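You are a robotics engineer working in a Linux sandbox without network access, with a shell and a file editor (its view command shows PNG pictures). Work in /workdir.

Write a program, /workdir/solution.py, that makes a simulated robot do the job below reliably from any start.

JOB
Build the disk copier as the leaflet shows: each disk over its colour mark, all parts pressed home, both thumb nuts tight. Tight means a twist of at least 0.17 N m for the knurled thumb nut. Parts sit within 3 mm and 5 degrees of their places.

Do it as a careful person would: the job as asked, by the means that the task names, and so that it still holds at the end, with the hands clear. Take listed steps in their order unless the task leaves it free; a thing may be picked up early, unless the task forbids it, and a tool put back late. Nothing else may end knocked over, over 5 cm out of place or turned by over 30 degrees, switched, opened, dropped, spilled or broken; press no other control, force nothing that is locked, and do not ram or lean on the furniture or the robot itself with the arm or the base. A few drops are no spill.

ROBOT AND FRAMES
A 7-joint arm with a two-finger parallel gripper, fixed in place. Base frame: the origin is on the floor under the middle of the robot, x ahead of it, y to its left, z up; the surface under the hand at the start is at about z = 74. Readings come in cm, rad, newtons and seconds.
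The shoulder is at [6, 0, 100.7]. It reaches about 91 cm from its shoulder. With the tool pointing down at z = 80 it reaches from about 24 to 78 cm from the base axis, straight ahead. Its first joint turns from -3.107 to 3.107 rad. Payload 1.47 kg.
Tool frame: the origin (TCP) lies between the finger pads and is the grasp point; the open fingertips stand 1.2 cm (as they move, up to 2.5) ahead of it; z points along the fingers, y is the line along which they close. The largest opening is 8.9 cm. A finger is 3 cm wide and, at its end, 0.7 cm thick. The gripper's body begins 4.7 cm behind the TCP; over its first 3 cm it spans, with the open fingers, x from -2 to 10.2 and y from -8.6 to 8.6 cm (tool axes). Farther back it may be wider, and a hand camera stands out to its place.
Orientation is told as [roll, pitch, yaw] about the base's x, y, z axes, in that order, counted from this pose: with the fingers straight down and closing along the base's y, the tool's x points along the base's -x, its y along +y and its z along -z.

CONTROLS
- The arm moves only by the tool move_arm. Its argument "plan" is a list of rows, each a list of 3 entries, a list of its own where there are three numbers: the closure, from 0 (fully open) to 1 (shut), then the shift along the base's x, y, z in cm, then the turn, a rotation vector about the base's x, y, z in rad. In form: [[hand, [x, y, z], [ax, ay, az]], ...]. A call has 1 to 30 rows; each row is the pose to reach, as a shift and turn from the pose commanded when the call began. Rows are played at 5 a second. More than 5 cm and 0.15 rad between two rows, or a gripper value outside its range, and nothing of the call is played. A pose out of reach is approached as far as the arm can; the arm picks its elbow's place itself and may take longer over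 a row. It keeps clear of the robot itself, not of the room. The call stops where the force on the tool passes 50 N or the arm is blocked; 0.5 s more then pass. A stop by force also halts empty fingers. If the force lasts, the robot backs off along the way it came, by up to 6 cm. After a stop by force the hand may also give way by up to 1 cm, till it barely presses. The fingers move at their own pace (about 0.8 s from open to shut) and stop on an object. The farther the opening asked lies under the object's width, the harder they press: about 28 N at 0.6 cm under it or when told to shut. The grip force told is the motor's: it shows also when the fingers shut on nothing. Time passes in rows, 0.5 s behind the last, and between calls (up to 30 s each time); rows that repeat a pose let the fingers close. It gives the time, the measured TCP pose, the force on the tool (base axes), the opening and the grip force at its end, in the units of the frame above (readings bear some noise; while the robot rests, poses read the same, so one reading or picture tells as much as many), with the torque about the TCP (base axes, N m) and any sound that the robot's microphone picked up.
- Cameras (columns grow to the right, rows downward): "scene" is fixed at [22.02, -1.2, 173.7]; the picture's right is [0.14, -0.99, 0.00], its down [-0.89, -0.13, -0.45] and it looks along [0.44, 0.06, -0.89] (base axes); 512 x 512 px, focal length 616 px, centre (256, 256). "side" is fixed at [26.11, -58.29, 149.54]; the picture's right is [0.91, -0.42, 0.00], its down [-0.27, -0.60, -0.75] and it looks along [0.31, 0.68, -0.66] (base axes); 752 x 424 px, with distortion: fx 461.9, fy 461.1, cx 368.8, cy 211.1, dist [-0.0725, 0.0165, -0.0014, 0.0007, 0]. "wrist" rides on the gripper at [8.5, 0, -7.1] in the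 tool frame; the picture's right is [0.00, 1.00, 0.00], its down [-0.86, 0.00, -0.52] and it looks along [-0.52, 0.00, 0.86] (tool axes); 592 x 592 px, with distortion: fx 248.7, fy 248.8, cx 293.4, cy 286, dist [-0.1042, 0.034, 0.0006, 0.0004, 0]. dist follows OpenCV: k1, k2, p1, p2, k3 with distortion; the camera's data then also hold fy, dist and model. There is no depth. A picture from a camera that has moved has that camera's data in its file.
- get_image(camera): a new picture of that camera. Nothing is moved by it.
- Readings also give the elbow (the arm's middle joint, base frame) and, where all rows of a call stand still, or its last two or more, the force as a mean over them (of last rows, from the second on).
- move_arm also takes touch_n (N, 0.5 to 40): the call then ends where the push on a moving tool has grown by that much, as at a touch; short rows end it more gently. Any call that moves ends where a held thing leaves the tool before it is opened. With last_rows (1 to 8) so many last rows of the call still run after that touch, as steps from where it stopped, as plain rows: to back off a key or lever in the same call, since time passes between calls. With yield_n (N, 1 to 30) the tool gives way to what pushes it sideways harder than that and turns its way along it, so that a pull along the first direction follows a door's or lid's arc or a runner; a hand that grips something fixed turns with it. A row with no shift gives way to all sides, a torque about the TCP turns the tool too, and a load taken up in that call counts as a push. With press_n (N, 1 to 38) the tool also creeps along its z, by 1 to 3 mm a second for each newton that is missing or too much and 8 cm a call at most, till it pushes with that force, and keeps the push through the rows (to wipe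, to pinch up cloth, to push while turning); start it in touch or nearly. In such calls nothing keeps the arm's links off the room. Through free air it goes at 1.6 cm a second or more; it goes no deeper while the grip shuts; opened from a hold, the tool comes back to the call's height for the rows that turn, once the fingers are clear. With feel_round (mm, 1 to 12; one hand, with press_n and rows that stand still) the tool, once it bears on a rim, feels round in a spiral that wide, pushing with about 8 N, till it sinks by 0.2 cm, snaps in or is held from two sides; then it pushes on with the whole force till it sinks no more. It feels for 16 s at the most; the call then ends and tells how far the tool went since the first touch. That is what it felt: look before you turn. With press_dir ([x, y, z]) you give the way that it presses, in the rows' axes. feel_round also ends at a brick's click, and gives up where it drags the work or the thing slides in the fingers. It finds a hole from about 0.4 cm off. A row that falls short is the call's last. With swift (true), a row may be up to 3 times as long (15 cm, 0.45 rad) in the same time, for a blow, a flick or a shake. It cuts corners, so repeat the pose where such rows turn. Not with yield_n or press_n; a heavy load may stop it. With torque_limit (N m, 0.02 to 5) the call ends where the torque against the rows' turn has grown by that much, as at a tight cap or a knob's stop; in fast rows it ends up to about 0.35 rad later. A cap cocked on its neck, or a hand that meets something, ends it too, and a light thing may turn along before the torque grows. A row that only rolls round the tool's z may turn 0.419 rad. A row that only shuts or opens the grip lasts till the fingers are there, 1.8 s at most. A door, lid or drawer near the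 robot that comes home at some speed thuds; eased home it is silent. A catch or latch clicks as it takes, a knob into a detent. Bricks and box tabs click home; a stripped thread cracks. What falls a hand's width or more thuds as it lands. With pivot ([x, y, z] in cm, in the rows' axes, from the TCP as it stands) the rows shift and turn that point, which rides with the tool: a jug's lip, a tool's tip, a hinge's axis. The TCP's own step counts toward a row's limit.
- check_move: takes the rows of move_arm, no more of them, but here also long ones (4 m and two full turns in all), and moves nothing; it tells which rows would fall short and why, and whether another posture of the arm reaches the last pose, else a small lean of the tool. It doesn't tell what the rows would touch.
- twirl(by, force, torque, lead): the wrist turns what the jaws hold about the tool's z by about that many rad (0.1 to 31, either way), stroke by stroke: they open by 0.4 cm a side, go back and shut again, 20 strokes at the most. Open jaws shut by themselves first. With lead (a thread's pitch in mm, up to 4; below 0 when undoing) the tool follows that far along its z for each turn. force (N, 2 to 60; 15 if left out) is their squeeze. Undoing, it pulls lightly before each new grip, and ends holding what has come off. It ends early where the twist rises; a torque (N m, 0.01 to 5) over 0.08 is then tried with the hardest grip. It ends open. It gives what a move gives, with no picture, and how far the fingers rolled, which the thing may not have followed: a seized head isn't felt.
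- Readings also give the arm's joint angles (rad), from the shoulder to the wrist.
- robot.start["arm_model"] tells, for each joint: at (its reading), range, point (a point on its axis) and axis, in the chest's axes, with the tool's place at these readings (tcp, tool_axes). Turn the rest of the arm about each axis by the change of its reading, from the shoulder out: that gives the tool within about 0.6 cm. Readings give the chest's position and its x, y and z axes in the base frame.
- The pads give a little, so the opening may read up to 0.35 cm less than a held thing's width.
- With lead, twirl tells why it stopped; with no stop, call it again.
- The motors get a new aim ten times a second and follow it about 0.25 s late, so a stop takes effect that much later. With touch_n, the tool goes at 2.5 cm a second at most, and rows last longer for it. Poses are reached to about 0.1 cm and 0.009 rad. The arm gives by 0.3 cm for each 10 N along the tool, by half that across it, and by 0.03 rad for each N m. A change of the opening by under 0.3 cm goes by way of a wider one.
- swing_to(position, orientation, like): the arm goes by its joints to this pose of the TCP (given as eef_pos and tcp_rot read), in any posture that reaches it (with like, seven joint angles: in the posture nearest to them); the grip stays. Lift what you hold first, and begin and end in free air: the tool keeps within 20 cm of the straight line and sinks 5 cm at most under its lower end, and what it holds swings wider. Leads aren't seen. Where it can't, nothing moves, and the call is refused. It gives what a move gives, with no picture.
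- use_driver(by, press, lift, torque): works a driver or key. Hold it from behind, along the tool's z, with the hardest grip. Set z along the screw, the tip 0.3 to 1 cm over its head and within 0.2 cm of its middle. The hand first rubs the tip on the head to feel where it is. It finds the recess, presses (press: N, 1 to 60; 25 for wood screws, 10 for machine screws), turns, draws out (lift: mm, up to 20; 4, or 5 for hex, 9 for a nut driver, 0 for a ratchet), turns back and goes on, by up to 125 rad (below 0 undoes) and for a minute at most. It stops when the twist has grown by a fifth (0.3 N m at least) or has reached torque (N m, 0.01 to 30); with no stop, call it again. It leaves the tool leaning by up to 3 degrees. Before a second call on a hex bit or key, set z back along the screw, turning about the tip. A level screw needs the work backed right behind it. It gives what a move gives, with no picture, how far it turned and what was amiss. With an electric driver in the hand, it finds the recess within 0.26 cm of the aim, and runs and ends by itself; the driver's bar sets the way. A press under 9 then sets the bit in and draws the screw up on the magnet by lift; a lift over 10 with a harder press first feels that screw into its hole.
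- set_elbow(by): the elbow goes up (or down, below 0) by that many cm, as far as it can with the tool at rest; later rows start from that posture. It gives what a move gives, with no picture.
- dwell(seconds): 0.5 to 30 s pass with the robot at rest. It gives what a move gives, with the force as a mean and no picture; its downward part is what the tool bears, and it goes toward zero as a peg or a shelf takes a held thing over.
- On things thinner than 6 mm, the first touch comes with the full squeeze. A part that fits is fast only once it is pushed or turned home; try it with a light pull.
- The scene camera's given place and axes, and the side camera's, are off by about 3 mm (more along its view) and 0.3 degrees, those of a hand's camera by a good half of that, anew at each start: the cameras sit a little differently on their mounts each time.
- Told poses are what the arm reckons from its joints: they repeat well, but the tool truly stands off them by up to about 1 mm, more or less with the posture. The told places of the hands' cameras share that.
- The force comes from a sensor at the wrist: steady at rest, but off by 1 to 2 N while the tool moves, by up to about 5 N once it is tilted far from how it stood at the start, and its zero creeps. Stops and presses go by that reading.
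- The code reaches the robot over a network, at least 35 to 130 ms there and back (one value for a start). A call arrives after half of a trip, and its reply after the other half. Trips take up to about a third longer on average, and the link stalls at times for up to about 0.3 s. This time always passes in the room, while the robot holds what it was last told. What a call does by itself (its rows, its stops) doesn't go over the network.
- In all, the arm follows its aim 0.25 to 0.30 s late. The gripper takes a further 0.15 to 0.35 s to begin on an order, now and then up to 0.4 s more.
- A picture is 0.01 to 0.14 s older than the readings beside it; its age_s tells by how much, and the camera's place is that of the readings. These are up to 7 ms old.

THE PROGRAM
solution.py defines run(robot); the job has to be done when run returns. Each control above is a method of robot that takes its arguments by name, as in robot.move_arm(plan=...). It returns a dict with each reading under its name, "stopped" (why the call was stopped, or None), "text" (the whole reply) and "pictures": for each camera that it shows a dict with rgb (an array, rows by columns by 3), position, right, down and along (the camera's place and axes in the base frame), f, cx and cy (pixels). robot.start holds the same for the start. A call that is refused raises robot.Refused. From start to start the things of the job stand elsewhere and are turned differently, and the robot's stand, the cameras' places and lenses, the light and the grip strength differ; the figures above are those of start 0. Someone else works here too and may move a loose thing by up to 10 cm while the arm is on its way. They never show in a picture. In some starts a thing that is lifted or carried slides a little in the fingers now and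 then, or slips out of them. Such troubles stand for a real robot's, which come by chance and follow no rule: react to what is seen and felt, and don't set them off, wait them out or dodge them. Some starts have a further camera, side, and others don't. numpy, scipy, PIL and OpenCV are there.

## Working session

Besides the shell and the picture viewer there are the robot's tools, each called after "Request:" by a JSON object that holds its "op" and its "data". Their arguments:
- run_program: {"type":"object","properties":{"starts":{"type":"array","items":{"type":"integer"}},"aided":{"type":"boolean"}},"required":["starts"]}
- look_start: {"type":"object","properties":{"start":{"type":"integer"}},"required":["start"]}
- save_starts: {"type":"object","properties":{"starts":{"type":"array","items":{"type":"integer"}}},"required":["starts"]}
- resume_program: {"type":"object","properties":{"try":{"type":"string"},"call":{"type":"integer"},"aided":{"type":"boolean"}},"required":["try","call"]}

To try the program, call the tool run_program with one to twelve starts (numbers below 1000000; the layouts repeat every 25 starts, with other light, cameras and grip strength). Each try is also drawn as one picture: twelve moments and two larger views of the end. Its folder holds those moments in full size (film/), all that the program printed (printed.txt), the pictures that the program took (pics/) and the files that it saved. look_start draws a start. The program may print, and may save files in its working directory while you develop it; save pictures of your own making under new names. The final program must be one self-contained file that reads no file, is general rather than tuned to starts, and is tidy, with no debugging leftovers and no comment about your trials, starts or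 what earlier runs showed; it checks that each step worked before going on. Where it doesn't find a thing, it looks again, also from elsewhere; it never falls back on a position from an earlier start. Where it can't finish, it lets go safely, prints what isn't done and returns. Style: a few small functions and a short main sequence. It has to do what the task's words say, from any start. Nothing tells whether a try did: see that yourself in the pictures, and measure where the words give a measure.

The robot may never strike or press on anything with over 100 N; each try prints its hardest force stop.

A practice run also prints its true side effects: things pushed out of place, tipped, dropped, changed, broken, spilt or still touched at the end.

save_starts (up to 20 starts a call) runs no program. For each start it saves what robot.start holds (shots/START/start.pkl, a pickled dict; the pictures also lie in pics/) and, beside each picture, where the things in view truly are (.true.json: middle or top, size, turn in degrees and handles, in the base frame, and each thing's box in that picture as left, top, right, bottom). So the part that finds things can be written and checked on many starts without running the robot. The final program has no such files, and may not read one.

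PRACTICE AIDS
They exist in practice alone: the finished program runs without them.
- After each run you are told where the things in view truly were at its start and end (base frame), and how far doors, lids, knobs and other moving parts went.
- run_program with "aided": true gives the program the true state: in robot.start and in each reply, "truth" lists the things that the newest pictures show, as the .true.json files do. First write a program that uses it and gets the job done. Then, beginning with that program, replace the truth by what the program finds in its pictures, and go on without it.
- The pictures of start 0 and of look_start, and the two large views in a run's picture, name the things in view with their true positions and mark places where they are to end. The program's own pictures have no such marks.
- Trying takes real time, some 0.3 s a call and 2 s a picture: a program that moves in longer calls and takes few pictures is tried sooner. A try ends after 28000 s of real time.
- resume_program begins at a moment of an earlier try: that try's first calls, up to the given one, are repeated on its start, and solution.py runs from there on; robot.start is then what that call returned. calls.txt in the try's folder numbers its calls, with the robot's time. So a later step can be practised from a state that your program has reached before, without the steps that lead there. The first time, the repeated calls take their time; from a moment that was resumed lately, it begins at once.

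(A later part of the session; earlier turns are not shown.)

```bash
cd /workdir && cat src/30_vision.py src/35_find.py
```

```text
# ---------------------------------------------------------------- pictures

GAMMA = 2.2
LIGHT = (np.arange(256, dtype=np.float32) / 255) ** GAMMA      # the light that each pixel value stands for


class View:
    """A picture with its camera; hand is the solid that hides part of it."""

    def __init__(self, picture, hand=None):
        u, _, vt = np.linalg.svd(np.array([picture[k] for k in ("right", "down", "along")]).T)
        self.told = shift(picture["position"])
        self.told[:3, :3] = u @ vt
        self.pose, self.hand = self.told, hand
        self.focal = np.array([picture["f"], picture.get("fy", picture["f"])])
        self.centre = np.array([picture["cx"], picture["cy"]]) - 0.5
        self.dist = picture.get("dist", np.zeros(5))
        self.rgb = np.ascontiguousarray(picture["rgb"], np.uint8)
        self.eye = self.pose[:3, 3]

    def correct(self, mount):
        self.pose = self.told @ mount
        self.eye = self.pose[:3, 3]
        return self

    def project(self, points):
        local = (points - self.eye) @ self.pose[:3, :3]
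        depth = np.maximum(local[..., 2], 1e-3)
        x, y = local[..., 0] / depth, local[..., 1] / depth
        k1, k2, p1, p2, k3 = self.dist
        r = x * x + y * y
        bend = 1 + r * (k1 + r * (k2 + r * k3))
        bent = [x * bend + 2 * p1 * x * y + p2 * (r + 2 * x * x), y * bend + p1 * (r + 2 * y * y) + 2 * p2 * x * y]
        return np.clip(np.stack(bent, -1) * self.focal + self.centre, -1e4, 1e4)

    def frames(self, points, border=3):
        pixels = self.project(points)
        return ((pixels > border) & (pixels < np.array(self.rgb.shape[1::-1]) - 1 - border)).all(-1)

    def shows(self, points, solids):
        solids = solids if self.hand is None else union([solids, self.hand])
        seen = self.frames(points)
        seen[seen] = ray_hits(self.eye, points[seen] - self.eye, solids, 0.01) > 0.999
        return seen


def sample(image, pixels):
    grid = pixels.reshape(len(pixels), -1, 2).astype(np.float32)
    values = cv2.remap(image, grid, None, cv2.INTER_LINEAR, borderMode=cv2.BORDER_REPLICATE)
    return values.reshape(pixels.shape[:-1] + image.shape[2:])


def edge_points(edges, spacing):
    """Points along the edges, and the edges' directions there."""
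    along = edges[:, 1] - edges[:, 0]
    counts = np.maximum(2, np.round(np.linalg.norm(along, axis=1) / spacing)).astype(int)
    which = np.repeat(np.arange(len(edges)), counts)
    share = np.concatenate([(np.arange(c) + 0.5) / c for c in counts])
    return edges[which, 0] + along[which] * share[:, None], unit(along[which])


STEP = 0.5      # px between the samples of an edge profile


def edge_profiles(view, points, tangents, width):
    """How strong an edge the picture has beside each point, from 0 to 1, and the way across it."""
    pixels = view.project(points)
    along = unit(view.project(points + 0.01 * tangents) - pixels)
    across = along[:, ::-1] * (1, -1)
    offsets = np.arange(-width - 1, width + 2) * STEP
    line = pixels[:, None] + offsets[:, None] * across[:, None]
    light = sample(cv2.LUT(view.rgb, LIGHT), np.stack([line + k * along[:, None] for k in (-1, 0, 1)], 1)).mean(1)
    level = ndimage.maximum_filter1d(light.mean(-1), 13, axis=1)[:, 1:-1] + 1e-4
    steps = np.linalg.norm(light[:, 2:] - light[:, :-2], axis=-1)
    return steps / (1.1 * level + 0.35 * level ** (1 - 1 / GAMMA)), across


Match = namedtuple("Match", "pose share count")      # share: of its edge points, how many were found


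def twist(centre, amounts):
    """The motion by a shift and a turn about a centre."""
    return shift(centre + amounts[:3]) @ turn(amounts[3:]) @ shift(-centre)


def loose(xy, yaw, z=0.02, lean=0.001):
    """How far off a standing thing's pose may be: one row for each way that it can move."""
    return np.diag([xy, xy, z, lean, lean, yaw])


def sliding(shape, pose, share, least):
    """How far off a part may be that can have slid along each of its sides, by a share of its size."""
    doubt = loose(0, 0.02, 0, 0.02)
    doubt[:3, :3] = (np.maximum(share * shape.solid.halves[0], least) * pose[:3, :3]).T
    return doubt


def observe(views, points, tangents, solids, motions, scale):
    """Edge profiles at the points that show, and the px by which each of the motions carries them."""
    shown = [(view, view.shows(points, solids)) for view in views]
    shown = [(view, seen) for view, seen in shown if seen.any()]
    if not shown:
        return np.zeros((0, 25)), np.zeros((0, len(motions)))
    slides = [np.stack([view.project(points[seen] + 1e-3 * m[seen]) - view.project(points[seen]) for m in motions], 1)
              * 1e3 for view, seen in shown]
    spread = scale * np.percentile(np.linalg.norm(np.concatenate(slides), axis=(1, 2)), 80)
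    width = int(np.clip(2 * spread / STEP, 12, 120))
    found = [edge_profiles(view, points[seen], tangents[seen], width) for view, seen in shown]
    return (np.concatenate([strength for strength, _ in found]),
            np.concatenate([np.einsum("nki,ni->nk", s, across) for s, (_, across) in zip(slides, found)]))


def best_amounts(profiles, slopes, prior, scale):
    """A narrowing random search for the amounts of motion that bring most points on to edges."""
    random = np.random.default_rng(0)
    telling = np.linalg.norm(slopes, axis=1)
    keep = random.permutation(np.flatnonzero(telling >= 0.15 * np.percentile(telling, 95)))[:900]
    support, slopes = profiles[keep] / (profiles[keep] + 0.15), slopes[keep] / STEP
    rows, middle = np.arange(len(support))[:, None], support.shape[1] // 2
    tries = np.zeros((1, len(prior)))
    for count, size in ((1500, 1.0), (500, 0.35), (300, 0.12), (200, 0.05)):
        blur = np.clip(0.2 * size * scale * np.median(np.linalg.norm(slopes, axis=1)), 0.6, 4)
        sharp = ndimage.gaussian_filter1d(support, blur, axis=1) - ndimage.gaussian_filter1d(support, 7, axis=1)
        sharp[:, [0, -1]] = 0
        fresh = tries[np.arange(count) % len(tries)] + size * scale * random.normal(size=(count, len(prior)))
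        tries = np.concatenate([tries, fresh])
        places = np.clip(np.rint(slopes @ tries.T).astype(int) + middle, 0, 2 * middle)
        scores = sharp[rows, places].mean(0) * np.exp(-0.02 * ((tries + prior) ** 2).sum(1))
        tries = tries[np.argsort(-scores)[:12]]
    return tries[0]


def nearest_edges(profiles):
    """For each profile, how many px off its nearest clear edge lies, and how clear it is."""
    offsets = (np.arange(profiles.shape[1]) - profiles.shape[1] // 2) * STEP
    peaks = np.where(profiles >= ndimage.maximum_filter1d(profiles, 3, axis=1), profiles / (profiles + 0.15), 0)
    at = np.clip((peaks * np.exp(-offsets ** 2 / 4.5)).argmax(1), 1, len(offsets) - 2)
    rows = np.arange(len(profiles))
    a, b, c = (profiles[rows, at + k] for k in (-1, 0, 1))
    fine = np.clip((a - c) / (2 * (a - 2 * b + c) - 1e-9), -1, 1)
    return offsets[at] + fine * STEP, np.clip((b - 0.03) / 0.07, 0, 1)


def polish(offsets, weights, slopes, prior):
    """Robust least squares for the amounts of motion that close the offsets."""
    amounts = np.zeros(len(prior))
    for _ in range(8):
        w = weights / (1 + ((offsets - slopes @ amounts) / 0.6) ** 2)
        amounts = np.linalg.solve(slopes.T @ (w[:, None] * slopes) + 4 * np.eye(len(prior)),
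                                  slopes.T @ (w * offsets) - 4 * prior)
    return amounts


def fit(shape, pose, views, others, doubt, centre=None, searches=(1.0, 0.3)):
    """Moves a shape, within the doubt about its pose, till its edges lie on those of the views."""
    length = np.linalg.norm(shape.edges[:, 1] - shape.edges[:, 0], axis=1).sum()
    points, tangents = edge_points(shape.edges, np.clip(length / 500, 0.2, 0.6))
    centre = apply(pose, middle_of(shape)) if centre is None else centre
    total, now = np.zeros(len(doubt)), pose
    for scale in (*searches, 0, 0):
        world = apply(now, points)
        motions = [way[:3] + np.cross(way[3:], world - centre) for way in doubt]
        profiles, slopes = observe(views, world, tangents @ now[:3, :3].T, union([others, shape.solid.at(now)]),
                                   motions, scale)
        if len(profiles) < 12:
            return Match(pose, 0.0, 0)
        if scale:
            total += best_amounts(profiles, slopes, total, scale)
        else:
            offsets, weights = nearest_edges(profiles)
            amounts = polish(offsets, weights, slopes, total)
            total += amounts
        now = twist(centre, total @ doubt) @ pose
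    return Match(now, float((weights * np.exp(-(offsets - slopes @ amounts) ** 2 / 1.0)).mean()), len(weights))


def middle_of(shape):
    corners = shape.solid.corners()
    return (corners.min(0) + corners.max(0)) / 2


# ---------------------------------------------------------------- finding things

# Redness and yellowness, their spread, and the range of the logarithm of lightness, with its softness.
COLOURS = {
    "beige": (0.04, 0.15, 0.04, -1.1, 0.5, 0.1), "paper": (0.012, 0.045, 0.02, -0.25, 0.6, 0.08),
    "dark": (-0.05, -0.04, 0.14, -9, -0.6, 0.08), "black": (-0.02, -0.03, 0.1, -9, -0.85, 0.17),
    "gold": (0.2, 0.72, 0.24, -1.3, 0.6, 0.1), "purple": (0.27, -0.33, 0.16, -1.4, 0.4, 0.1),
    "pink": (0.24, 0.06, 0.08, -0.9, 0.4, 0.1), "grey": (-0.022, -0.042, 0.015, -0.45, 0.5, 0.08),
    "red": (0.95, 0.48, 0.25, -1.6, 0.3, 0.1), "orange": (0.62, 0.72, 0.2, -1.4, 0.4, 0.1),
    "yellow": (0.13, 0.9, 0.22, -1.2, 0.6, 0.1), "green": (-0.6, 0.25, 0.22, -1.6, 0.3, 0.1),
    "blue": (-0.24, -0.64, 0.21, -1.8, 0.3, 0.1), "white": (0.0, 0.02, 0.05, -0.3, 0.9, 0.1),
    "pale": (-0.01, 0.01, 0.042, -1.0, 0.9, 0.1),
}


def white_of(views):
    """The colour of the gripper's grey body, at the lightness of the room's lighter surfaces."""
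    body = np.mean([np.median(view.rgb[-60:, 200:400], axis=(0, 1)) for view in views], axis=0)
    return body / body.mean() * np.percentile([view.rgb[:450:4, ::4].mean(-1) for view in views], 75)


def filled(layer):
    """A layer in which all that a frame of high values encloses is high as well."""
    frames = cv2.morphologyEx(np.uint8(layer > 0.5), cv2.MORPH_CLOSE, np.ones((5, 5), np.uint8))
    for contour in cv2.findContours(frames, cv2.RETR_EXTERNAL, cv2.CHAIN_APPROX_SIMPLE)[0]:
        cv2.fillConvexPoly(layer, cv2.convexHull(contour), 1)
    return layer


def likeness(rgb, colour):
    """How much white-balanced pixels look of a colour, or framed by it, from 0 to 1."""
    if colour.endswith(" frame"):
        return filled(likeness(rgb, colour.split()[0]))
    redness, yellowness, spread, darkest, lightest, soft = COLOURS[colour]
    r, g, b = np.moveaxis(rgb, -1, 0)
    level = (r + g + b) / 3 + 0.045
    off = ((r - g) / level - redness) ** 2 + (((r + g) / 2 - b) / level - yellowness) ** 2
    light = np.log(level - 0.035)
    return np.exp(-(off / spread ** 2) ** 2 / 8) / (1 + np.exp((darkest - light) / soft) + np.exp((light - lightest) / soft))


def colour_layers(view, colour, white, covers):
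    """For each pixel, its likeness to the colour and a weight: both are 0 where the hand or the covers are."""
    free = np.pad(np.ones(np.subtract(view.rgb.shape[:2], 2), np.float32), 1)
    solid = union([view.hand, *covers])
    ends = solid.corners().reshape(-1, 8, 3)[:, BOX_EDGES]
    points = np.linspace(ends[:, :, 0], ends[:, :, 1], 9, axis=1).reshape(len(ends), -1, 3)
    for pixels, ahead in zip(view.project(points), (points - view.eye) @ view.pose[:3, 2] > 1):
        if ahead.any():
            cv2.fillConvexPoly(free, cv2.convexHull(pixels[ahead].astype(np.int32)), 0)
    return np.dstack([free * likeness(cv2.GaussianBlur(np.float32(view.rgb), None, 0.8) / np.float32(white), colour), free]).astype(np.float32)


def colour_at(points, sights):
    """How much points look of a colour, on average over the sights: views with their colour layers."""
    sums = sum(sample(layers, view.project(points)) for view, layers in sights)
    return sums[..., 0] / (sums[..., 1] + 0.7)


def probes(shape):
    """A shape's largest boxes, a width of border that suits it, and points just within them and at that width outside."""
    volumes = shape.solid.halves.prod(1)
    largest, random = np.argsort(-volumes)[:4], np.random.default_rng(0)
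    body = Boxes(shape.solid.poses[largest], shape.solid.halves[largest])
    which = np.repeat(random.choice(len(largest), 24, p=volumes[largest] / volumes[largest].sum()), 4)
    surface = (random.uniform(-1, 1, (24, 1, 3)) * [(1, 1, 1), (1, -1, -1), (-1, 1, -1), (-1, -1, 1)]).reshape(-1, 3)
    surface /= abs(surface).max(1, keepdims=True)
    border = np.clip(0.1 * body.halves.max() + 0.3, 0.45, 1.2)
    inner, outer = (np.einsum("kij,kj->ki", body.poses[which, :3, :3], surface * np.maximum(body.halves[which] + grow, 0))
                    + body.poses[which, :3, 3] for grow in (-0.35 * border, border))
    return body, border, inner[:48], outer


def contrast(shape, poses, sights):
    """For each pose, how much more of its colour shows within a shape's outline than round it, and how well its marks show."""
    body, border, inner, outer = probes(shape)
    points = np.r_[inner, outer, shape.marks] @ poses[:, :3, :3].swapaxes(1, 2) + poses[:, None, :3, 3]
    within, around, on_marks, by_marks = np.zeros((4, len(poses), 2))
    for view, layers in sights:
        eyes = np.einsum("nij,ni->nj", poses[:, :3, :3], view.eye - poses[:, :3, 3])[:, None]
        inside, outside, marks = np.split(sample(layers, view.project(points)), np.cumsum([len(inner), len(outer)]), axis=1)
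        marks = marks * (unit(eyes - shape.marks)[..., 2:] > 0.25)
        within += inside.sum(1)
        around += (outside * (ray_hits(eyes, outer - eyes, body, -0.35 * border) == np.inf)[..., None]).sum(1)
        on_marks += marks[:, :8].sum(1)
        by_marks += marks[:, 8:].sum(1)
    marked = (by_marks[:, 0] - on_marks[:, 0] - 0.15 * by_marks[:, 1]) / (by_marks[:, 1] + 8)
    return within[:, 0] / (within[:, 1] + 25) - (around[:, 0] + 3) / (around[:, 1] + 10) + np.minimum(marked, 0.45)


def moved(poses, centres, amounts):
    """Poses after shifts and turns about centres."""
    turns = Rotation.from_rotvec(amounts[:, 3:]).as_matrix()
    result = poses.copy()
    result[:, :3] = turns @ poses[:, :3]
    result[:, :3, 3] += centres + amounts[:, :3] - np.einsum("nij,nj->ni", turns, centres)
    return result


def climb(shape, poses, sights, doubt, others):
    """Lets the best of many poses climb, by steps within the doubt, to where the shape stands out most."""
    middle = np.r_[middle_of(shape), 1]
    core = Boxes(shape.solid.poses[:1], np.maximum(shape.solid.halves[:1] - 0.4, 0))

    def merit(poses):
        sunk = np.minimum(gap(poses[:, None] @ core.poses, core.halves, others, 0.0), 0)
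        return contrast(shape, poses, sights) + 0.5 * sunk

    merits = merit(poses)
    for count, size in zip(len(poses) / 25 * 0.8 ** np.arange(12), 0.82 ** np.arange(12)):
        keep = np.argsort(-merits)[:int(count) + 2]
        parents = np.repeat(poses[keep], 8, axis=0)
        young = moved(parents, (parents @ middle)[:, :3], size * RANDOM.normal(size=(len(parents), len(doubt))) @ doubt)
        family = np.concatenate([poses[keep, None], young.reshape(-1, 8, 4, 4)], axis=1)
        merits = np.c_[merits[keep], merit(young).reshape(-1, 8)]
        poses, merits = family[np.arange(len(keep)), merits.argmax(1)], merits.max(1)
    return poses[merits.argmax()], merits.max()


def search(shape, sights, points, others, rest=None, yaws=(-PI, PI), count=1500):
    """Where near the points a shape stands out most, and how much: in any attitude, or shifted and turned from a rest."""
    chances = colour_at(points, sights).ravel().astype(float) ** 3 + 1e-9
    spots = RANDOM.choice(points.reshape(-1, 3), count, p=chances / chances.sum())
    poses, step = np.tile(np.eye(4) if rest is None else rest, (count, 1, 1)), 0.25 + 0.15 * shape.solid.halves.max()
    if rest is None:
        poses[::2, :3, :3] = Rotation.random(count // 2, RANDOM).as_matrix()
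    middles = (poses @ shape.solid.poses[0])[:, :3, 3]
    poses = moved(poses, middles, np.c_[(spots - middles) * (1, 1, rest is None), np.outer(RANDOM.uniform(*yaws, count), Z)])
    return climb(shape, poses, sights, loose(step, 0.25, step, 0.2) if rest is None else loose(step, 0.15, 0, 0), others)


def lattice(centre, reach, heights, step):
    """Points on a grid round the origin of a frame, at some heights; reach: one number, or one for x and one for y."""
    xs, ys = (np.arange(-r, r + step / 2, step) for r in np.broadcast_to(reach, 2))
    return apply(centre, np.stack(np.meshgrid(xs, ys, heights), -1).reshape(len(ys), -1, 3))


def top_of(shape):
    """The middle of a shape's top."""
    corners = shape.solid.corners()
    return corners[corners[:, 2] > corners[:, 2].max() - 0.01].mean(0)


def resting(shape, spot, attitude):
    """The pose of a shape that lies on a spot in some attitude."""
    pose = attitude @ shift(-middle_of(shape))
    return shift(spot - span(shape.solid.at(pose))[0] * Z) @ pose


def locate(shape, spot, sights, others, floors):
    """How well a shape near a spot suits colours and edges, and its pose: flat on one of the floors, or leaning."""
    middle, views, leaning, roughs = middle_of(shape), [view for view, _ in sights], loose(0.2, 0.13, 0.2, 0.13), []
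    for reach in shape.solid.halves.max() * np.array([1, 1, 0.5, 0.3, 0.3, 0.1, 0.1]):
        roughs.append(search(shape, sights, lattice(shift(spot), reach, np.linspace(-0.3, 0.3, 3) * reach, reach / 4), others))
        roughs.sort(key=lambda rough: -rough[1])
        spot = apply(roughs[0][0], middle)
    rests = [resting(shape, spot * (1, 1, 0) + floor * Z, attitude) for floor in floors for attitude in ATTITUDES]
    starts = [(*search(shape, sights, spot[None, None], others, rest, count=150), loose(0.15, 0.08), 0.08)
              for rest in rests if abs(apply(rest, middle)[2] - spot[2]) < 1.2]
    poses = [pose for pose, _ in roughs[:3]]
    for vector in Rotation.create_group("O").as_rotvec():
        pose = poses[0] @ twist(middle, np.r_[0, 0, 0, vector])
        if not any(nearly(pose, other @ alike, 99, 0.1) for other in poses for alike in shape.alike):
            poses.append(pose)
    starts += [(pose, merit, leaning, 0) for pose, merit in zip(poses, contrast(shape, np.array(poses), sights))]

    def fitted(pose, doubt, bonus):
        match = fit(shape, pose, views, others, doubt)
        return contrast(shape, match.pose[None], sights)[0] + match.share + bonus + 0.05 * pose[2, 2], match.pose

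    best = max(merit for _, merit, _, _ in starts)
    found = [fitted(pose, doubt, bonus) for pose, merit, doubt, bonus in starts if merit > best - 0.25]
    for _ in range(2):
        pose = max(found, key=lambda entry: entry[0])[1]
        found += [fitted(pose @ twist(shape.solid.poses[0, :3, 3], np.r_[0, 0, 0, PI * axis]), sliding(shape, pose, 0.2, 0.1), 0)
                  for axis in (0 * X, X, Y, Z)]
    return max(found, key=lambda entry: entry[0])
```

```bash
cd /workdir && cat src/40_arm.py src/50_plan.py
```

```text
# ---------------------------------------------------------------- the arm

class Linkage:
    """The arm's kinematics, for many postures at once."""

    def __init__(self, start):
        model, chest = start["arm_model"], frame(start["chest position"], start["chest axes"])
        self.zero, self.limits = np.array(model["at"]), np.array(model["range"])
        self.points, self.axes = apply(chest, model["point"]), unit(np.array(model["axis"]) @ chest[:3, :3].T)
        self.tool = chest @ frame(model["tcp"], model["tool_axes"])
        pitch = self.axes[5]
        fore, wrist = (frame(self.points[5], [np.cross(pitch, along), pitch, along]) for along in self.axes[[4, 6]])
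        self.links = union([box(5, 8, (-18, 5)).at(fore), box(8, 12, (-40, -14)).at(fore),
                            box((-12.2, 4.5), 5, (-6, 8)).at(wrist)])
        self.carriers = [4, 4, 5]

    def motions(self, joints):
        """How each link has moved since the start."""
        turns = Rotation.from_rotvec(((joints - self.zero)[..., None] * self.axes).reshape(-1, 3))
        steps = np.tile(np.eye(4), (len(joints), 7, 1, 1))
        steps[..., :3, :3] = turns.as_matrix().reshape(-1, 7, 3, 3)
        steps[..., :3, 3] = self.points - np.einsum("njab,jb->nja", steps[..., :3, :3], self.points)
        for j in range(1, 7):
            steps[:, j] = steps[:, j - 1] @ steps[:, j]
        return steps

    def tools(self, joints):
        return self.motions(joints)[:, -1] @ self.tool

    def link_poses(self, joints):
        return self.motions(joints)[:, self.carriers] @ self.links.poses

    def solve(self, poses):
        """Postures with the elbow up for the tool's poses, and their margin to the limits (below 0: none)."""
        joints = np.tile([0, 0.5, 0, 1.4, 0, 1.2, 0.0], (len(poses), 1))
        joints[:, 0] = heading(poses[:, :3, 3] - 25 * poses[:, :3, 2] - self.points[0])
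        joints[:, 6] = joints[:, 0] - heading(poses[:, :3, 0])
        for _ in range(10):
            motions = self.motions(joints)
            tools = motions[:, -1] @ self.tool
            axes = np.einsum("njab,jb->nja", motions[..., :3, :3], self.axes)
            points = np.einsum("njab,jb->nja", motions[..., :3, :3], self.points) + motions[..., :3, 3]
            slopes = np.concatenate([np.cross(axes, tools[:, None, :3, 3] - points) / 30, axes], axis=2)
            slopes[:, 2] = 0
            error = np.c_[(poses - tools)[:, :3, 3] / 30, rotation_between(tools, poses)]
            step = slopes @ np.linalg.solve(slopes.swapaxes(1, 2) @ slopes + 1e-3 * np.eye(6), error[..., None])
            joints += np.clip(step[..., 0], -0.5, 0.5)
            joints[:, 3] = np.maximum(joints[:, 3], 0.55)
        joints[:, 6] = wrap(joints[:, 6])
        margins = np.c_[joints - self.limits[:, 0], self.limits[:, 1] - joints,
                        joints[:, 3] - 0.62, joints[:, 5] - 0.15, 1.9 - abs(joints[:, 4])]
        return joints, np.where(np.linalg.norm(error, axis=1) < 0.003, margins.min(1), -1)


def line(start, end, step=4.5):
    """The poses on the straight way from one pose to another."""
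    way = step_between(start, end)
    count = int(max(np.linalg.norm(way[:3]) / step, np.linalg.norm(way[3:]) / 0.14)) + 1
    return np.array([twist(start[:3, 3], way * k / count) @ start for k in range(1, count + 1)])


OUT_OF_REACH = "out of reach"


def must(stopped):
    if stopped:
        raise Trouble(f"the arm was stopped: {stopped}")


class Arm:
    """The robot's controls, in terms of tool poses; aim is the pose last commanded."""

    def __init__(self, robot):
        self.robot, self.linkage = robot, Linkage(robot.start)
        self.closure, self.mount, self.snaps, self.pops = 0.0, np.eye(4), 0, 0
        self.read(robot.start)
        self.aim, self.sure = self.pose, False

    def call(self, control, **arguments):
        try:
            return getattr(self.robot, control)(**arguments)
        except self.robot.Refused as refusal:
            raise Trouble(f"the robot refused: {refusal}") from refusal

    def read(self, reply):
        self.reply, self.joints, self.opening = reply, np.array(reply["joint angles"]), reply["opening"]
        self.pose = shift(reply["eef_pos"]) @ turn(Rotation.from_euler("xyz", reply["tcp_rot"]).as_rotvec()) @ DOWN
        sounds = " ".join(row for row in reply["text"].splitlines() if row.startswith("heard"))
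        self.snaps += "snap" in sounds
        self.pops += "pop" in sounds
        return reply["stopped"] or (OUT_OF_REACH if OUT_OF_REACH in reply["text"] else None)

    def follow(self, poses, **options):
        """Goes through the poses and comes to rest; tells why it stopped, if it did."""
        poses = [*poses, poses[-1], poses[-1]]
        for first in range(0, len(poses), 30):
            rows = poses[first:first + 30]
            plan = [[self.closure, *step_between(self.aim, row).reshape(2, 3).tolist()] for row in rows]
            stopped = self.read(self.call("move_arm", plan=plan, **options))
            if stopped:
                way = unit(step_between(self.aim, rows[-1]))
                reached = twist(self.aim[:3, 3], way * (way @ step_between(self.aim, self.pose))) @ self.aim
                self.aim, self.sure = reached if "pose now lies on" in stopped else self.pose, False
                if "left the tool" in stopped:
                    raise Trouble("it slipped out of the fingers")
                return stopped
            self.aim = rows[-1]
        return None

    def move(self, pose, step=4.5, **options):
        return self.follow(line(self.aim, pose, step), **options)

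    def rise(self, height, step=4.5, **options):
        return self.move(shift(0, 0, height) @ self.aim, step, **options)

    def twirl(self, angle, **options):
        stopped = self.read(self.call("twirl", by=angle, **options))
        self.aim, self.sure, self.closure = self.pose, False, 1 - self.opening / WIDEST
        return stopped

    def open(self, width):
        self.closure = float(np.clip(1 - width / WIDEST, 0, 1))
        self.follow([self.aim])

    def settle(self):
        """In free air: takes up the exact aim and the planned posture, by steps so small that the tool stays put."""
        planned = self.linkage.solve(self.aim[None])[0][0]
        angles = Rotation.from_matrix((self.aim @ DOWN)[:3, :3]).as_euler("xyz")
        for _ in range(4):
            off = abs(planned - self.joints).max()
            if self.sure and off < 0.15:
                return
            like = self.joints + (planned - self.joints) * 0.3 / max(off, 0.3)
            try:
                reply = self.robot.swing_to(position=self.aim[:3, 3].tolist(), orientation=angles.tolist(), like=like.tolist())
            except self.robot.Refused:
                return
            if self.read(reply):
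                self.aim, self.sure = self.pose, False
                must(reply["stopped"])
            self.sure = True

    def look(self):
        """A picture of the hand's camera."""
        hand = hand_solid(self.opening)
        picture = self.call("get_image", camera="wrist")["pictures"]["wrist"]
        return View(picture, Boxes(hand.poses[:-2], hand.halves[:-2]).at(self.pose)).correct(self.mount)


# ---------------------------------------------------------------- planning

REACH_IN, LET_GO = 0.8, 0.5      # how much wider than a part the fingers open to take it and to leave it


class Bench:
    """What is known of the things on the table; holders tells what each part stands in, slots where it came from."""

    def __init__(self):
        self.poses, self.holders, self.slots, self.seats = {}, {}, {}, dict(SEATS)

    def solids(self, *without):
        things = [SHAPES[name].solid.at(pose) for name, pose in self.poses.items() if name not in without]
        return union([box(150, 150, (TABLE - 5, TABLE)), *things])

    def middle(self):
        """The frame on the table halfway from the rack to the tray."""
        rack, tray = self.poses["rack"], self.poses["tray"]
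        return flat(*(rack + tray)[:2, 3] / 2, TABLE, heading((tray - rack)[:3, 3]))

    def seat(self, name):
        return self.poses["base"] @ flat(*self.seats[name][:4])

    def home(self, name):
        holder, slot = self.slots[name]
        return self.poses[holder] @ slot, holder

    def fitted(self, name):
        return self.holders.get(name) == "base"

    def astray(self, name):
        """Whether a part lies about, with no slot or out of it."""
        return name in LOOSE or self.holders[name] is None

    def put(self, name, pose, holder=None):
        self.poses[name], self.holders[name] = pose, holder

    def forget(self, *names):
        for name in names:
            self.poses.pop(name, None)
            self.holders.pop(name, None)

    def neighbours(self, name, reach):
        """The loose parts within reach of a part, nearest first."""
        solid = SHAPES[name].solid.at(self.poses[name])
        gaps = {other: distances(SHAPES[other].solid.at(self.poses[other]).corners(), solid).min()
                for other in LOOSE if other != name and not self.fitted(other)}
        return sorted((other for other in gaps if gaps[other] < reach), key=gaps.get)

    def correct(self, name, pose):
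        """Moves a thing together with all that stands in it."""
        change = pose @ inverse(self.poses[name])
        for other in self.poses:
            if name in (other, self.holders.get(other)):
                self.poses[other] = change @ self.poses[other]


def pinches(solid, axis, weight):
    """Ways to pinch a solid along an axis: its width, the tool's poses, and how poor a hold each one is."""
    low, high = solid.corners().min(0), solid.corners().max(0)
    half, closing = (high - low) / 2, np.eye(3)[axis]
    pad = np.array([(u, 0, -v) for u in np.arange(-1.35, 1.5, 0.3) for v in np.arange(0.1, 4.0, 0.2)])
    tips = []
    for angle in np.arange(48) * PI / 24:
        along = turn(angle * closing)[:3, :3] @ (X if axis == 2 else Z)
        side = np.cross(closing, along)
        deep, wide = abs(along) @ half, abs(side) @ half
        depths = [d for d in (0.6, 0.8, 1.0, 1.25, 1.5, 1.8, 2.2, 2.6, 3.1, 3.7, 4.4, 5.2) if d < 2 * deep + 0.7]
        offsets = [s * k for s in (0.25, 0.5, 0.8, 1.1, 1.5, 2, 2.6, 3.4) if s < wide + 0.9 for k in (-1, 1)]
        pose = frame((low + high) / 2 - deep * along, [side, closing, along])
        tips += [pose @ shift(offset, 0, depth) for offset in [0] + offsets for depth in depths]
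    tips = np.array(tips)
    touching = (distances(pad @ tips[:, :3, :3].swapaxes(1, 2) + tips[:, None, :3, 3], solid) == 0).any(-1)
    tips, touching = tips[touching.sum(1) > 3], touching[touching.sum(1) > 3]
    shares = touching / touching.sum(1, keepdims=True)
    middles = shares @ pad
    spread = np.sqrt(shares @ (pad ** 2).sum(1) - (middles ** 2).sum(1))
    lever = np.linalg.norm((np.einsum("nij,nj->ni", tips[:, :3, :3], middles) + tips[:, :3, 3] - weight)[:, :2], axis=1)
    depth = (touching * -pad[:, 2]).max(1) + 0.1
    length = depth + (touching * (pad[:, 2] + 9)).max(1) - 8.9
    edge_on = half[axis] < 0.5
    hold = (0.8 + 0.7 * lever) / spread + 1 / depth + 1 / length + 0.4 * middles[:, 0] ** 2 + 1.5 * edge_on
    tools = tips @ shift(0, 0, -fingertip(2 * half[axis]))
    return 2 * half[axis], np.concatenate([tools @ flip for flip in HALF_TURNS]), np.tile(hold, 2)


def lean_cost(tools):
    lean = np.arccos(np.clip(-tools[..., 2, 2], -1, 1))
    level = np.arcsin(np.clip(abs(tools[..., 2, 1]), 0, 1))
    return np.where((lean < 1.2) & (level < 0.9), lean + 2 * lean ** 2 + 3 * level, np.inf)


def tightness(linkage, tools, hand, rise, obstacles):
    """How cramped the arm is at each of the tool's poses and above them; inf where it cannot be there."""
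    joints, margin = linkage.solve(tools)
    margin = np.minimum(margin, linkage.solve(shift(0, 0, rise) @ tools)[1])
    costs, able = np.full(len(tools), np.inf), margin > 0.04
    room = np.minimum(gap(tools[able, None] @ hand.poses, hand.halves, obstacles),
                      gap(linkage.link_poses(joints[able]), linkage.links.halves, obstacles) - 0.5)
    eyes, tips = (tools[able] @ LENS)[:, :3, 3], (tools[able] @ shift(3 * Z))[:, :3, 3]
    hidden = ray_hits(eyes + 2 * Z, tips - eyes, obstacles, -0.4) < 0.8
    cramp = 5 * np.maximum(0.3 - margin[able], 0) + 8 * np.maximum(0.55 - room, 0) ** 2 + hidden
    costs[able] = np.where(room > 0.08, cramp, np.inf)
    for height in (4, 8, 12):
        able = np.flatnonzero(costs < np.inf)
        costs[able[gap(shift(0, 0, height) @ tools[able, None] @ hand.poses, hand.halves, obstacles, 0.1) < 0.08]] = np.inf
    return costs


def straddling_grasps():
    """The grasps across a wall that lies on either face, with the fingertips just clear of the floor."""
    tools, hold = [], []
    for (up, y), lean, x in itertools.product(((Y, -0.38), (-Y, 0.07)), np.arange(-8, 9) * PI / 24, np.arange(-7, 8) / 2):
        along = apply(turn(lean * Z), -up)
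        side = np.cross(Z, along)
        tip = frame((x, y, 4.4) + 1.5 * np.sign(side @ up) * side, [side, Z, along])
        tools += [tip @ shift(0, 0, -fingertip(8.8)) @ flip for flip in HALF_TURNS]
        hold += 2 * [4 + 1.5 * abs(x)]
    return 8.8, np.array(tools), np.array(hold)


def grasps_of(name):
    shape = SHAPES[name]
    grasps = [pinches(solid, axis, middle_of(shape)) for solid, axis in shape.grips]
    if name in WALLS:
        return grasps + [straddling_grasps()]
    if name in NUTS:
        return [(width, np.concatenate([k @ tools for k in shape.alike]), np.tile(hold, len(shape.alike)))
                for width, tools, hold in grasps]
    return grasps


def turning_grasps():
    """The grasps in which a nut lies on the tool's axis."""
    tools = np.array([flat(0, 0, 0.2 + fingertip(2.4), k * PI / 12) @ DOWN for k in range(24)])
    return [(2.4, tools, np.zeros(24))]


Plan = namedtuple("Plan", "cost tool width goal")      # tool: its pose in the part's frame; goal: a number


def plan_carry(linkage, bench, name, grasps, goals, drawbacks, rise):
    """The best grasp with which a part can be taken from where it is to one of the goals."""
    shape, now, obstacles = SHAPES[name], bench.poses[name], bench.solids(name)
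    best = Plan(np.inf, None, 0, None)
    for width, tools, hold in grasps:
        taking, leaving = hand_solid(width, width + REACH_IN), hand_solid(width, width + LET_GO)
        snug = hand_solid(width + 0.1)
        hold = hold + lean_cost(now @ tools)
        tools, hold = tools[hold < best.cost], hold[hold < best.cost]
        pairs = hold[:, None] + lean_cost(goals @ tools[:, None]) + drawbacks
        order, pick = np.argsort(pairs, axis=None), np.full(len(tools), np.nan)
        for first in range(0, len(order), 150):
            batch = order[first:first + 150]
            if pairs.flat[batch[0]] >= best.cost:
                break
            grasp, goal = np.divmod(batch, len(goals))
            new = np.unique(grasp[np.isnan(pick[grasp])])
            if len(new):
                fits = gap(tools[new, None] @ snug.poses, snug.halves, shape.solid) > 0
                pick[new] = np.where(fits, tightness(linkage, now @ tools[new], taking, 4, obstacles), np.inf)
            costs = pairs.flat[batch] + pick[grasp]
            hopeful = costs < best.cost
            if hopeful.any():
                costs[hopeful] += tightness(linkage, goals[goal[hopeful]] @ tools[grasp[hopeful]], leaving, rise, obstacles)
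                k = costs.argmin()
                if costs[k] < best.cost:
                    best = Plan(costs[k], tools[grasp[k]], width, goal[k])
    return best


def free_spots(bench, name, shoulder):
    """A few points with much room round them, on the tray and on the table between it and the rack."""
    spots = np.r_[apply(bench.middle(), list(itertools.product(range(-16, 17, 2), range(-16, 5, 2), [0]))),
                  apply(bench.poses["tray"], list(itertools.product((-3, 0, 3), range(-9, 1, 3), [SLAB])))]
    things = bench.solids(name)
    higher = things.corners()[:, 2].reshape(-1, 8).max(1) > spots[:, 2:] + 0.2
    room = np.where(higher, distances(spots + 0.5 * Z, things), np.inf).min(1)
    merit = np.minimum(room, 10) - 0.1 * abs(np.linalg.norm((spots - shoulder)[:, :2], axis=1) - 52)
    chosen = []
    for k in np.argsort(-merit):
        if not chosen or merit[k] > 2.5 and np.linalg.norm(spots[k] - chosen, axis=1).min() > 7:
            chosen.append(spots[k])
    return chosen[:6]


def steady(shape, attitude):
    """Whether a shape stays as it is laid down in an attitude."""
    corners = apply(attitude, shape.solid.corners() - middle_of(shape))
    feet = corners[corners[:, 2] < corners[:, 2].min() + 0.1, :2]
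    return min(feet.max(0).min(), -feet.min(0).max()) > 0.35


def resting_places(bench, name, shoulder):
    """Groups of poses in which a part may be left, with their holder: its slot, then ever farther from upright."""
    shape = SHAPES[name]
    if name in bench.slots:
        pose, holder = bench.home(name)
        yield pose @ np.array(shape.alike), holder
    spots, spins = free_spots(bench, name, shoulder), shape.alike[:3 if name in NUTS else 1]
    for attitudes in (ATTITUDES[3:5], ATTITUDES[1:3]) if name in WALLS else (ATTITUDES[:1], ATTITUDES[1:5], ATTITUDES[5:]):
        ways = [turn(k * PI / 4 * Z) @ attitude @ spin
                for attitude in attitudes if steady(shape, attitude) for spin in spins for k in range(8)]
        if ways:
            yield np.array([resting(shape, spot, way) for spot in spots for way in ways]), None


def righting_costs(linkage, bench, name, poses):
    """How cramped the arm would be on taking a part from each of the poses so as to stand it up; inf where it has no room."""
    shape, obstacles = SHAPES[name], bench.solids(name)
    costs = np.where(gap(shift(0.3 * Z) @ poses[:, None] @ shape.solid.poses, shape.solid.halves, obstacles) > 0.1, 0, np.inf)
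    if poses[0, 2, 2] > 0.9:
        return costs
    tools = [flat(*apply(pose, top_of(shape))[:2], apply(pose, middle_of(shape))[2], heading(pose[:3, 2] + 0.01 * pose[:3, 0]))
             @ turn(0.9 * Y) @ shift(4.3 * Z) @ DOWN @ flip for pose in poses for flip in HALF_TURNS]
    return costs + tightness(linkage, np.array(tools), hand_solid(3, 4), 4, obstacles).reshape(-1, 2).min(1)


def raised(linkage, pose, level):
    """The pose lifted to a level, and drawn in as far as it takes to reach it there."""
    inward = (linkage.points[0] - pose[:3, 3]) * (1, 1, 0)
    steps = np.arange(0, np.clip(np.linalg.norm(inward) - 40, 1, 30), 2)
    poses = np.array([shift(k * unit(inward) + max(level - pose[2, 3], 0) * Z) @ pose for k in steps])
    return poses[np.argmax(linkage.solve(poses)[1] > 0.02)]


def plan_way(linkage, start, wrist, end, carried, obstacles):
    """Poses that lead the tool, with the solid that it carries, clear of the obstacles to the end; wrist: the last joint now."""
    best, lowest = None, min(start[2, 3], end[2, 3])
    for level in lowest + np.arange(0, 45, 4):
        a, b = raised(linkage, start, level), raised(linkage, end, level)
        ends, margins = linkage.solve(np.array([a, b]))
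        if margins.min() < -0.9:
            continue
        ends[0, 6] = wrist + wrap(ends[0, 6] - wrist)
        for count in range(1, 150):
            joints = np.linspace(*ends, count + 1)
            swing = linkage.tools(joints)
            if (np.linalg.norm(np.diff(swing[:, :3, 3], axis=0), axis=1).max() < 4.5
                    and np.linalg.norm(rotation_between(swing[:-1], swing[1:]), axis=1).max() < 0.14):
                break
        up, down = line(start, a), line(b, end)
        sides = np.concatenate([up, down])
        room = min(gap(swing[:, None] @ carried.poses, carried.halves, obstacles, 3).min(),
                   gap(linkage.link_poses(joints), linkage.links.halves, obstacles, 3).min(),
                   3 + 20 * gap(sides[:, None] @ carried.poses, carried.halves, obstacles).min())
        if best is None or room > best[0]:
            best = room, np.concatenate([up, swing[1:-1], [b], down])
        if room > 2.9:
            break
    if best is None or best[0] < 0.5:
        raise Trouble("there is no clear way for the arm")
    return best[1]
```

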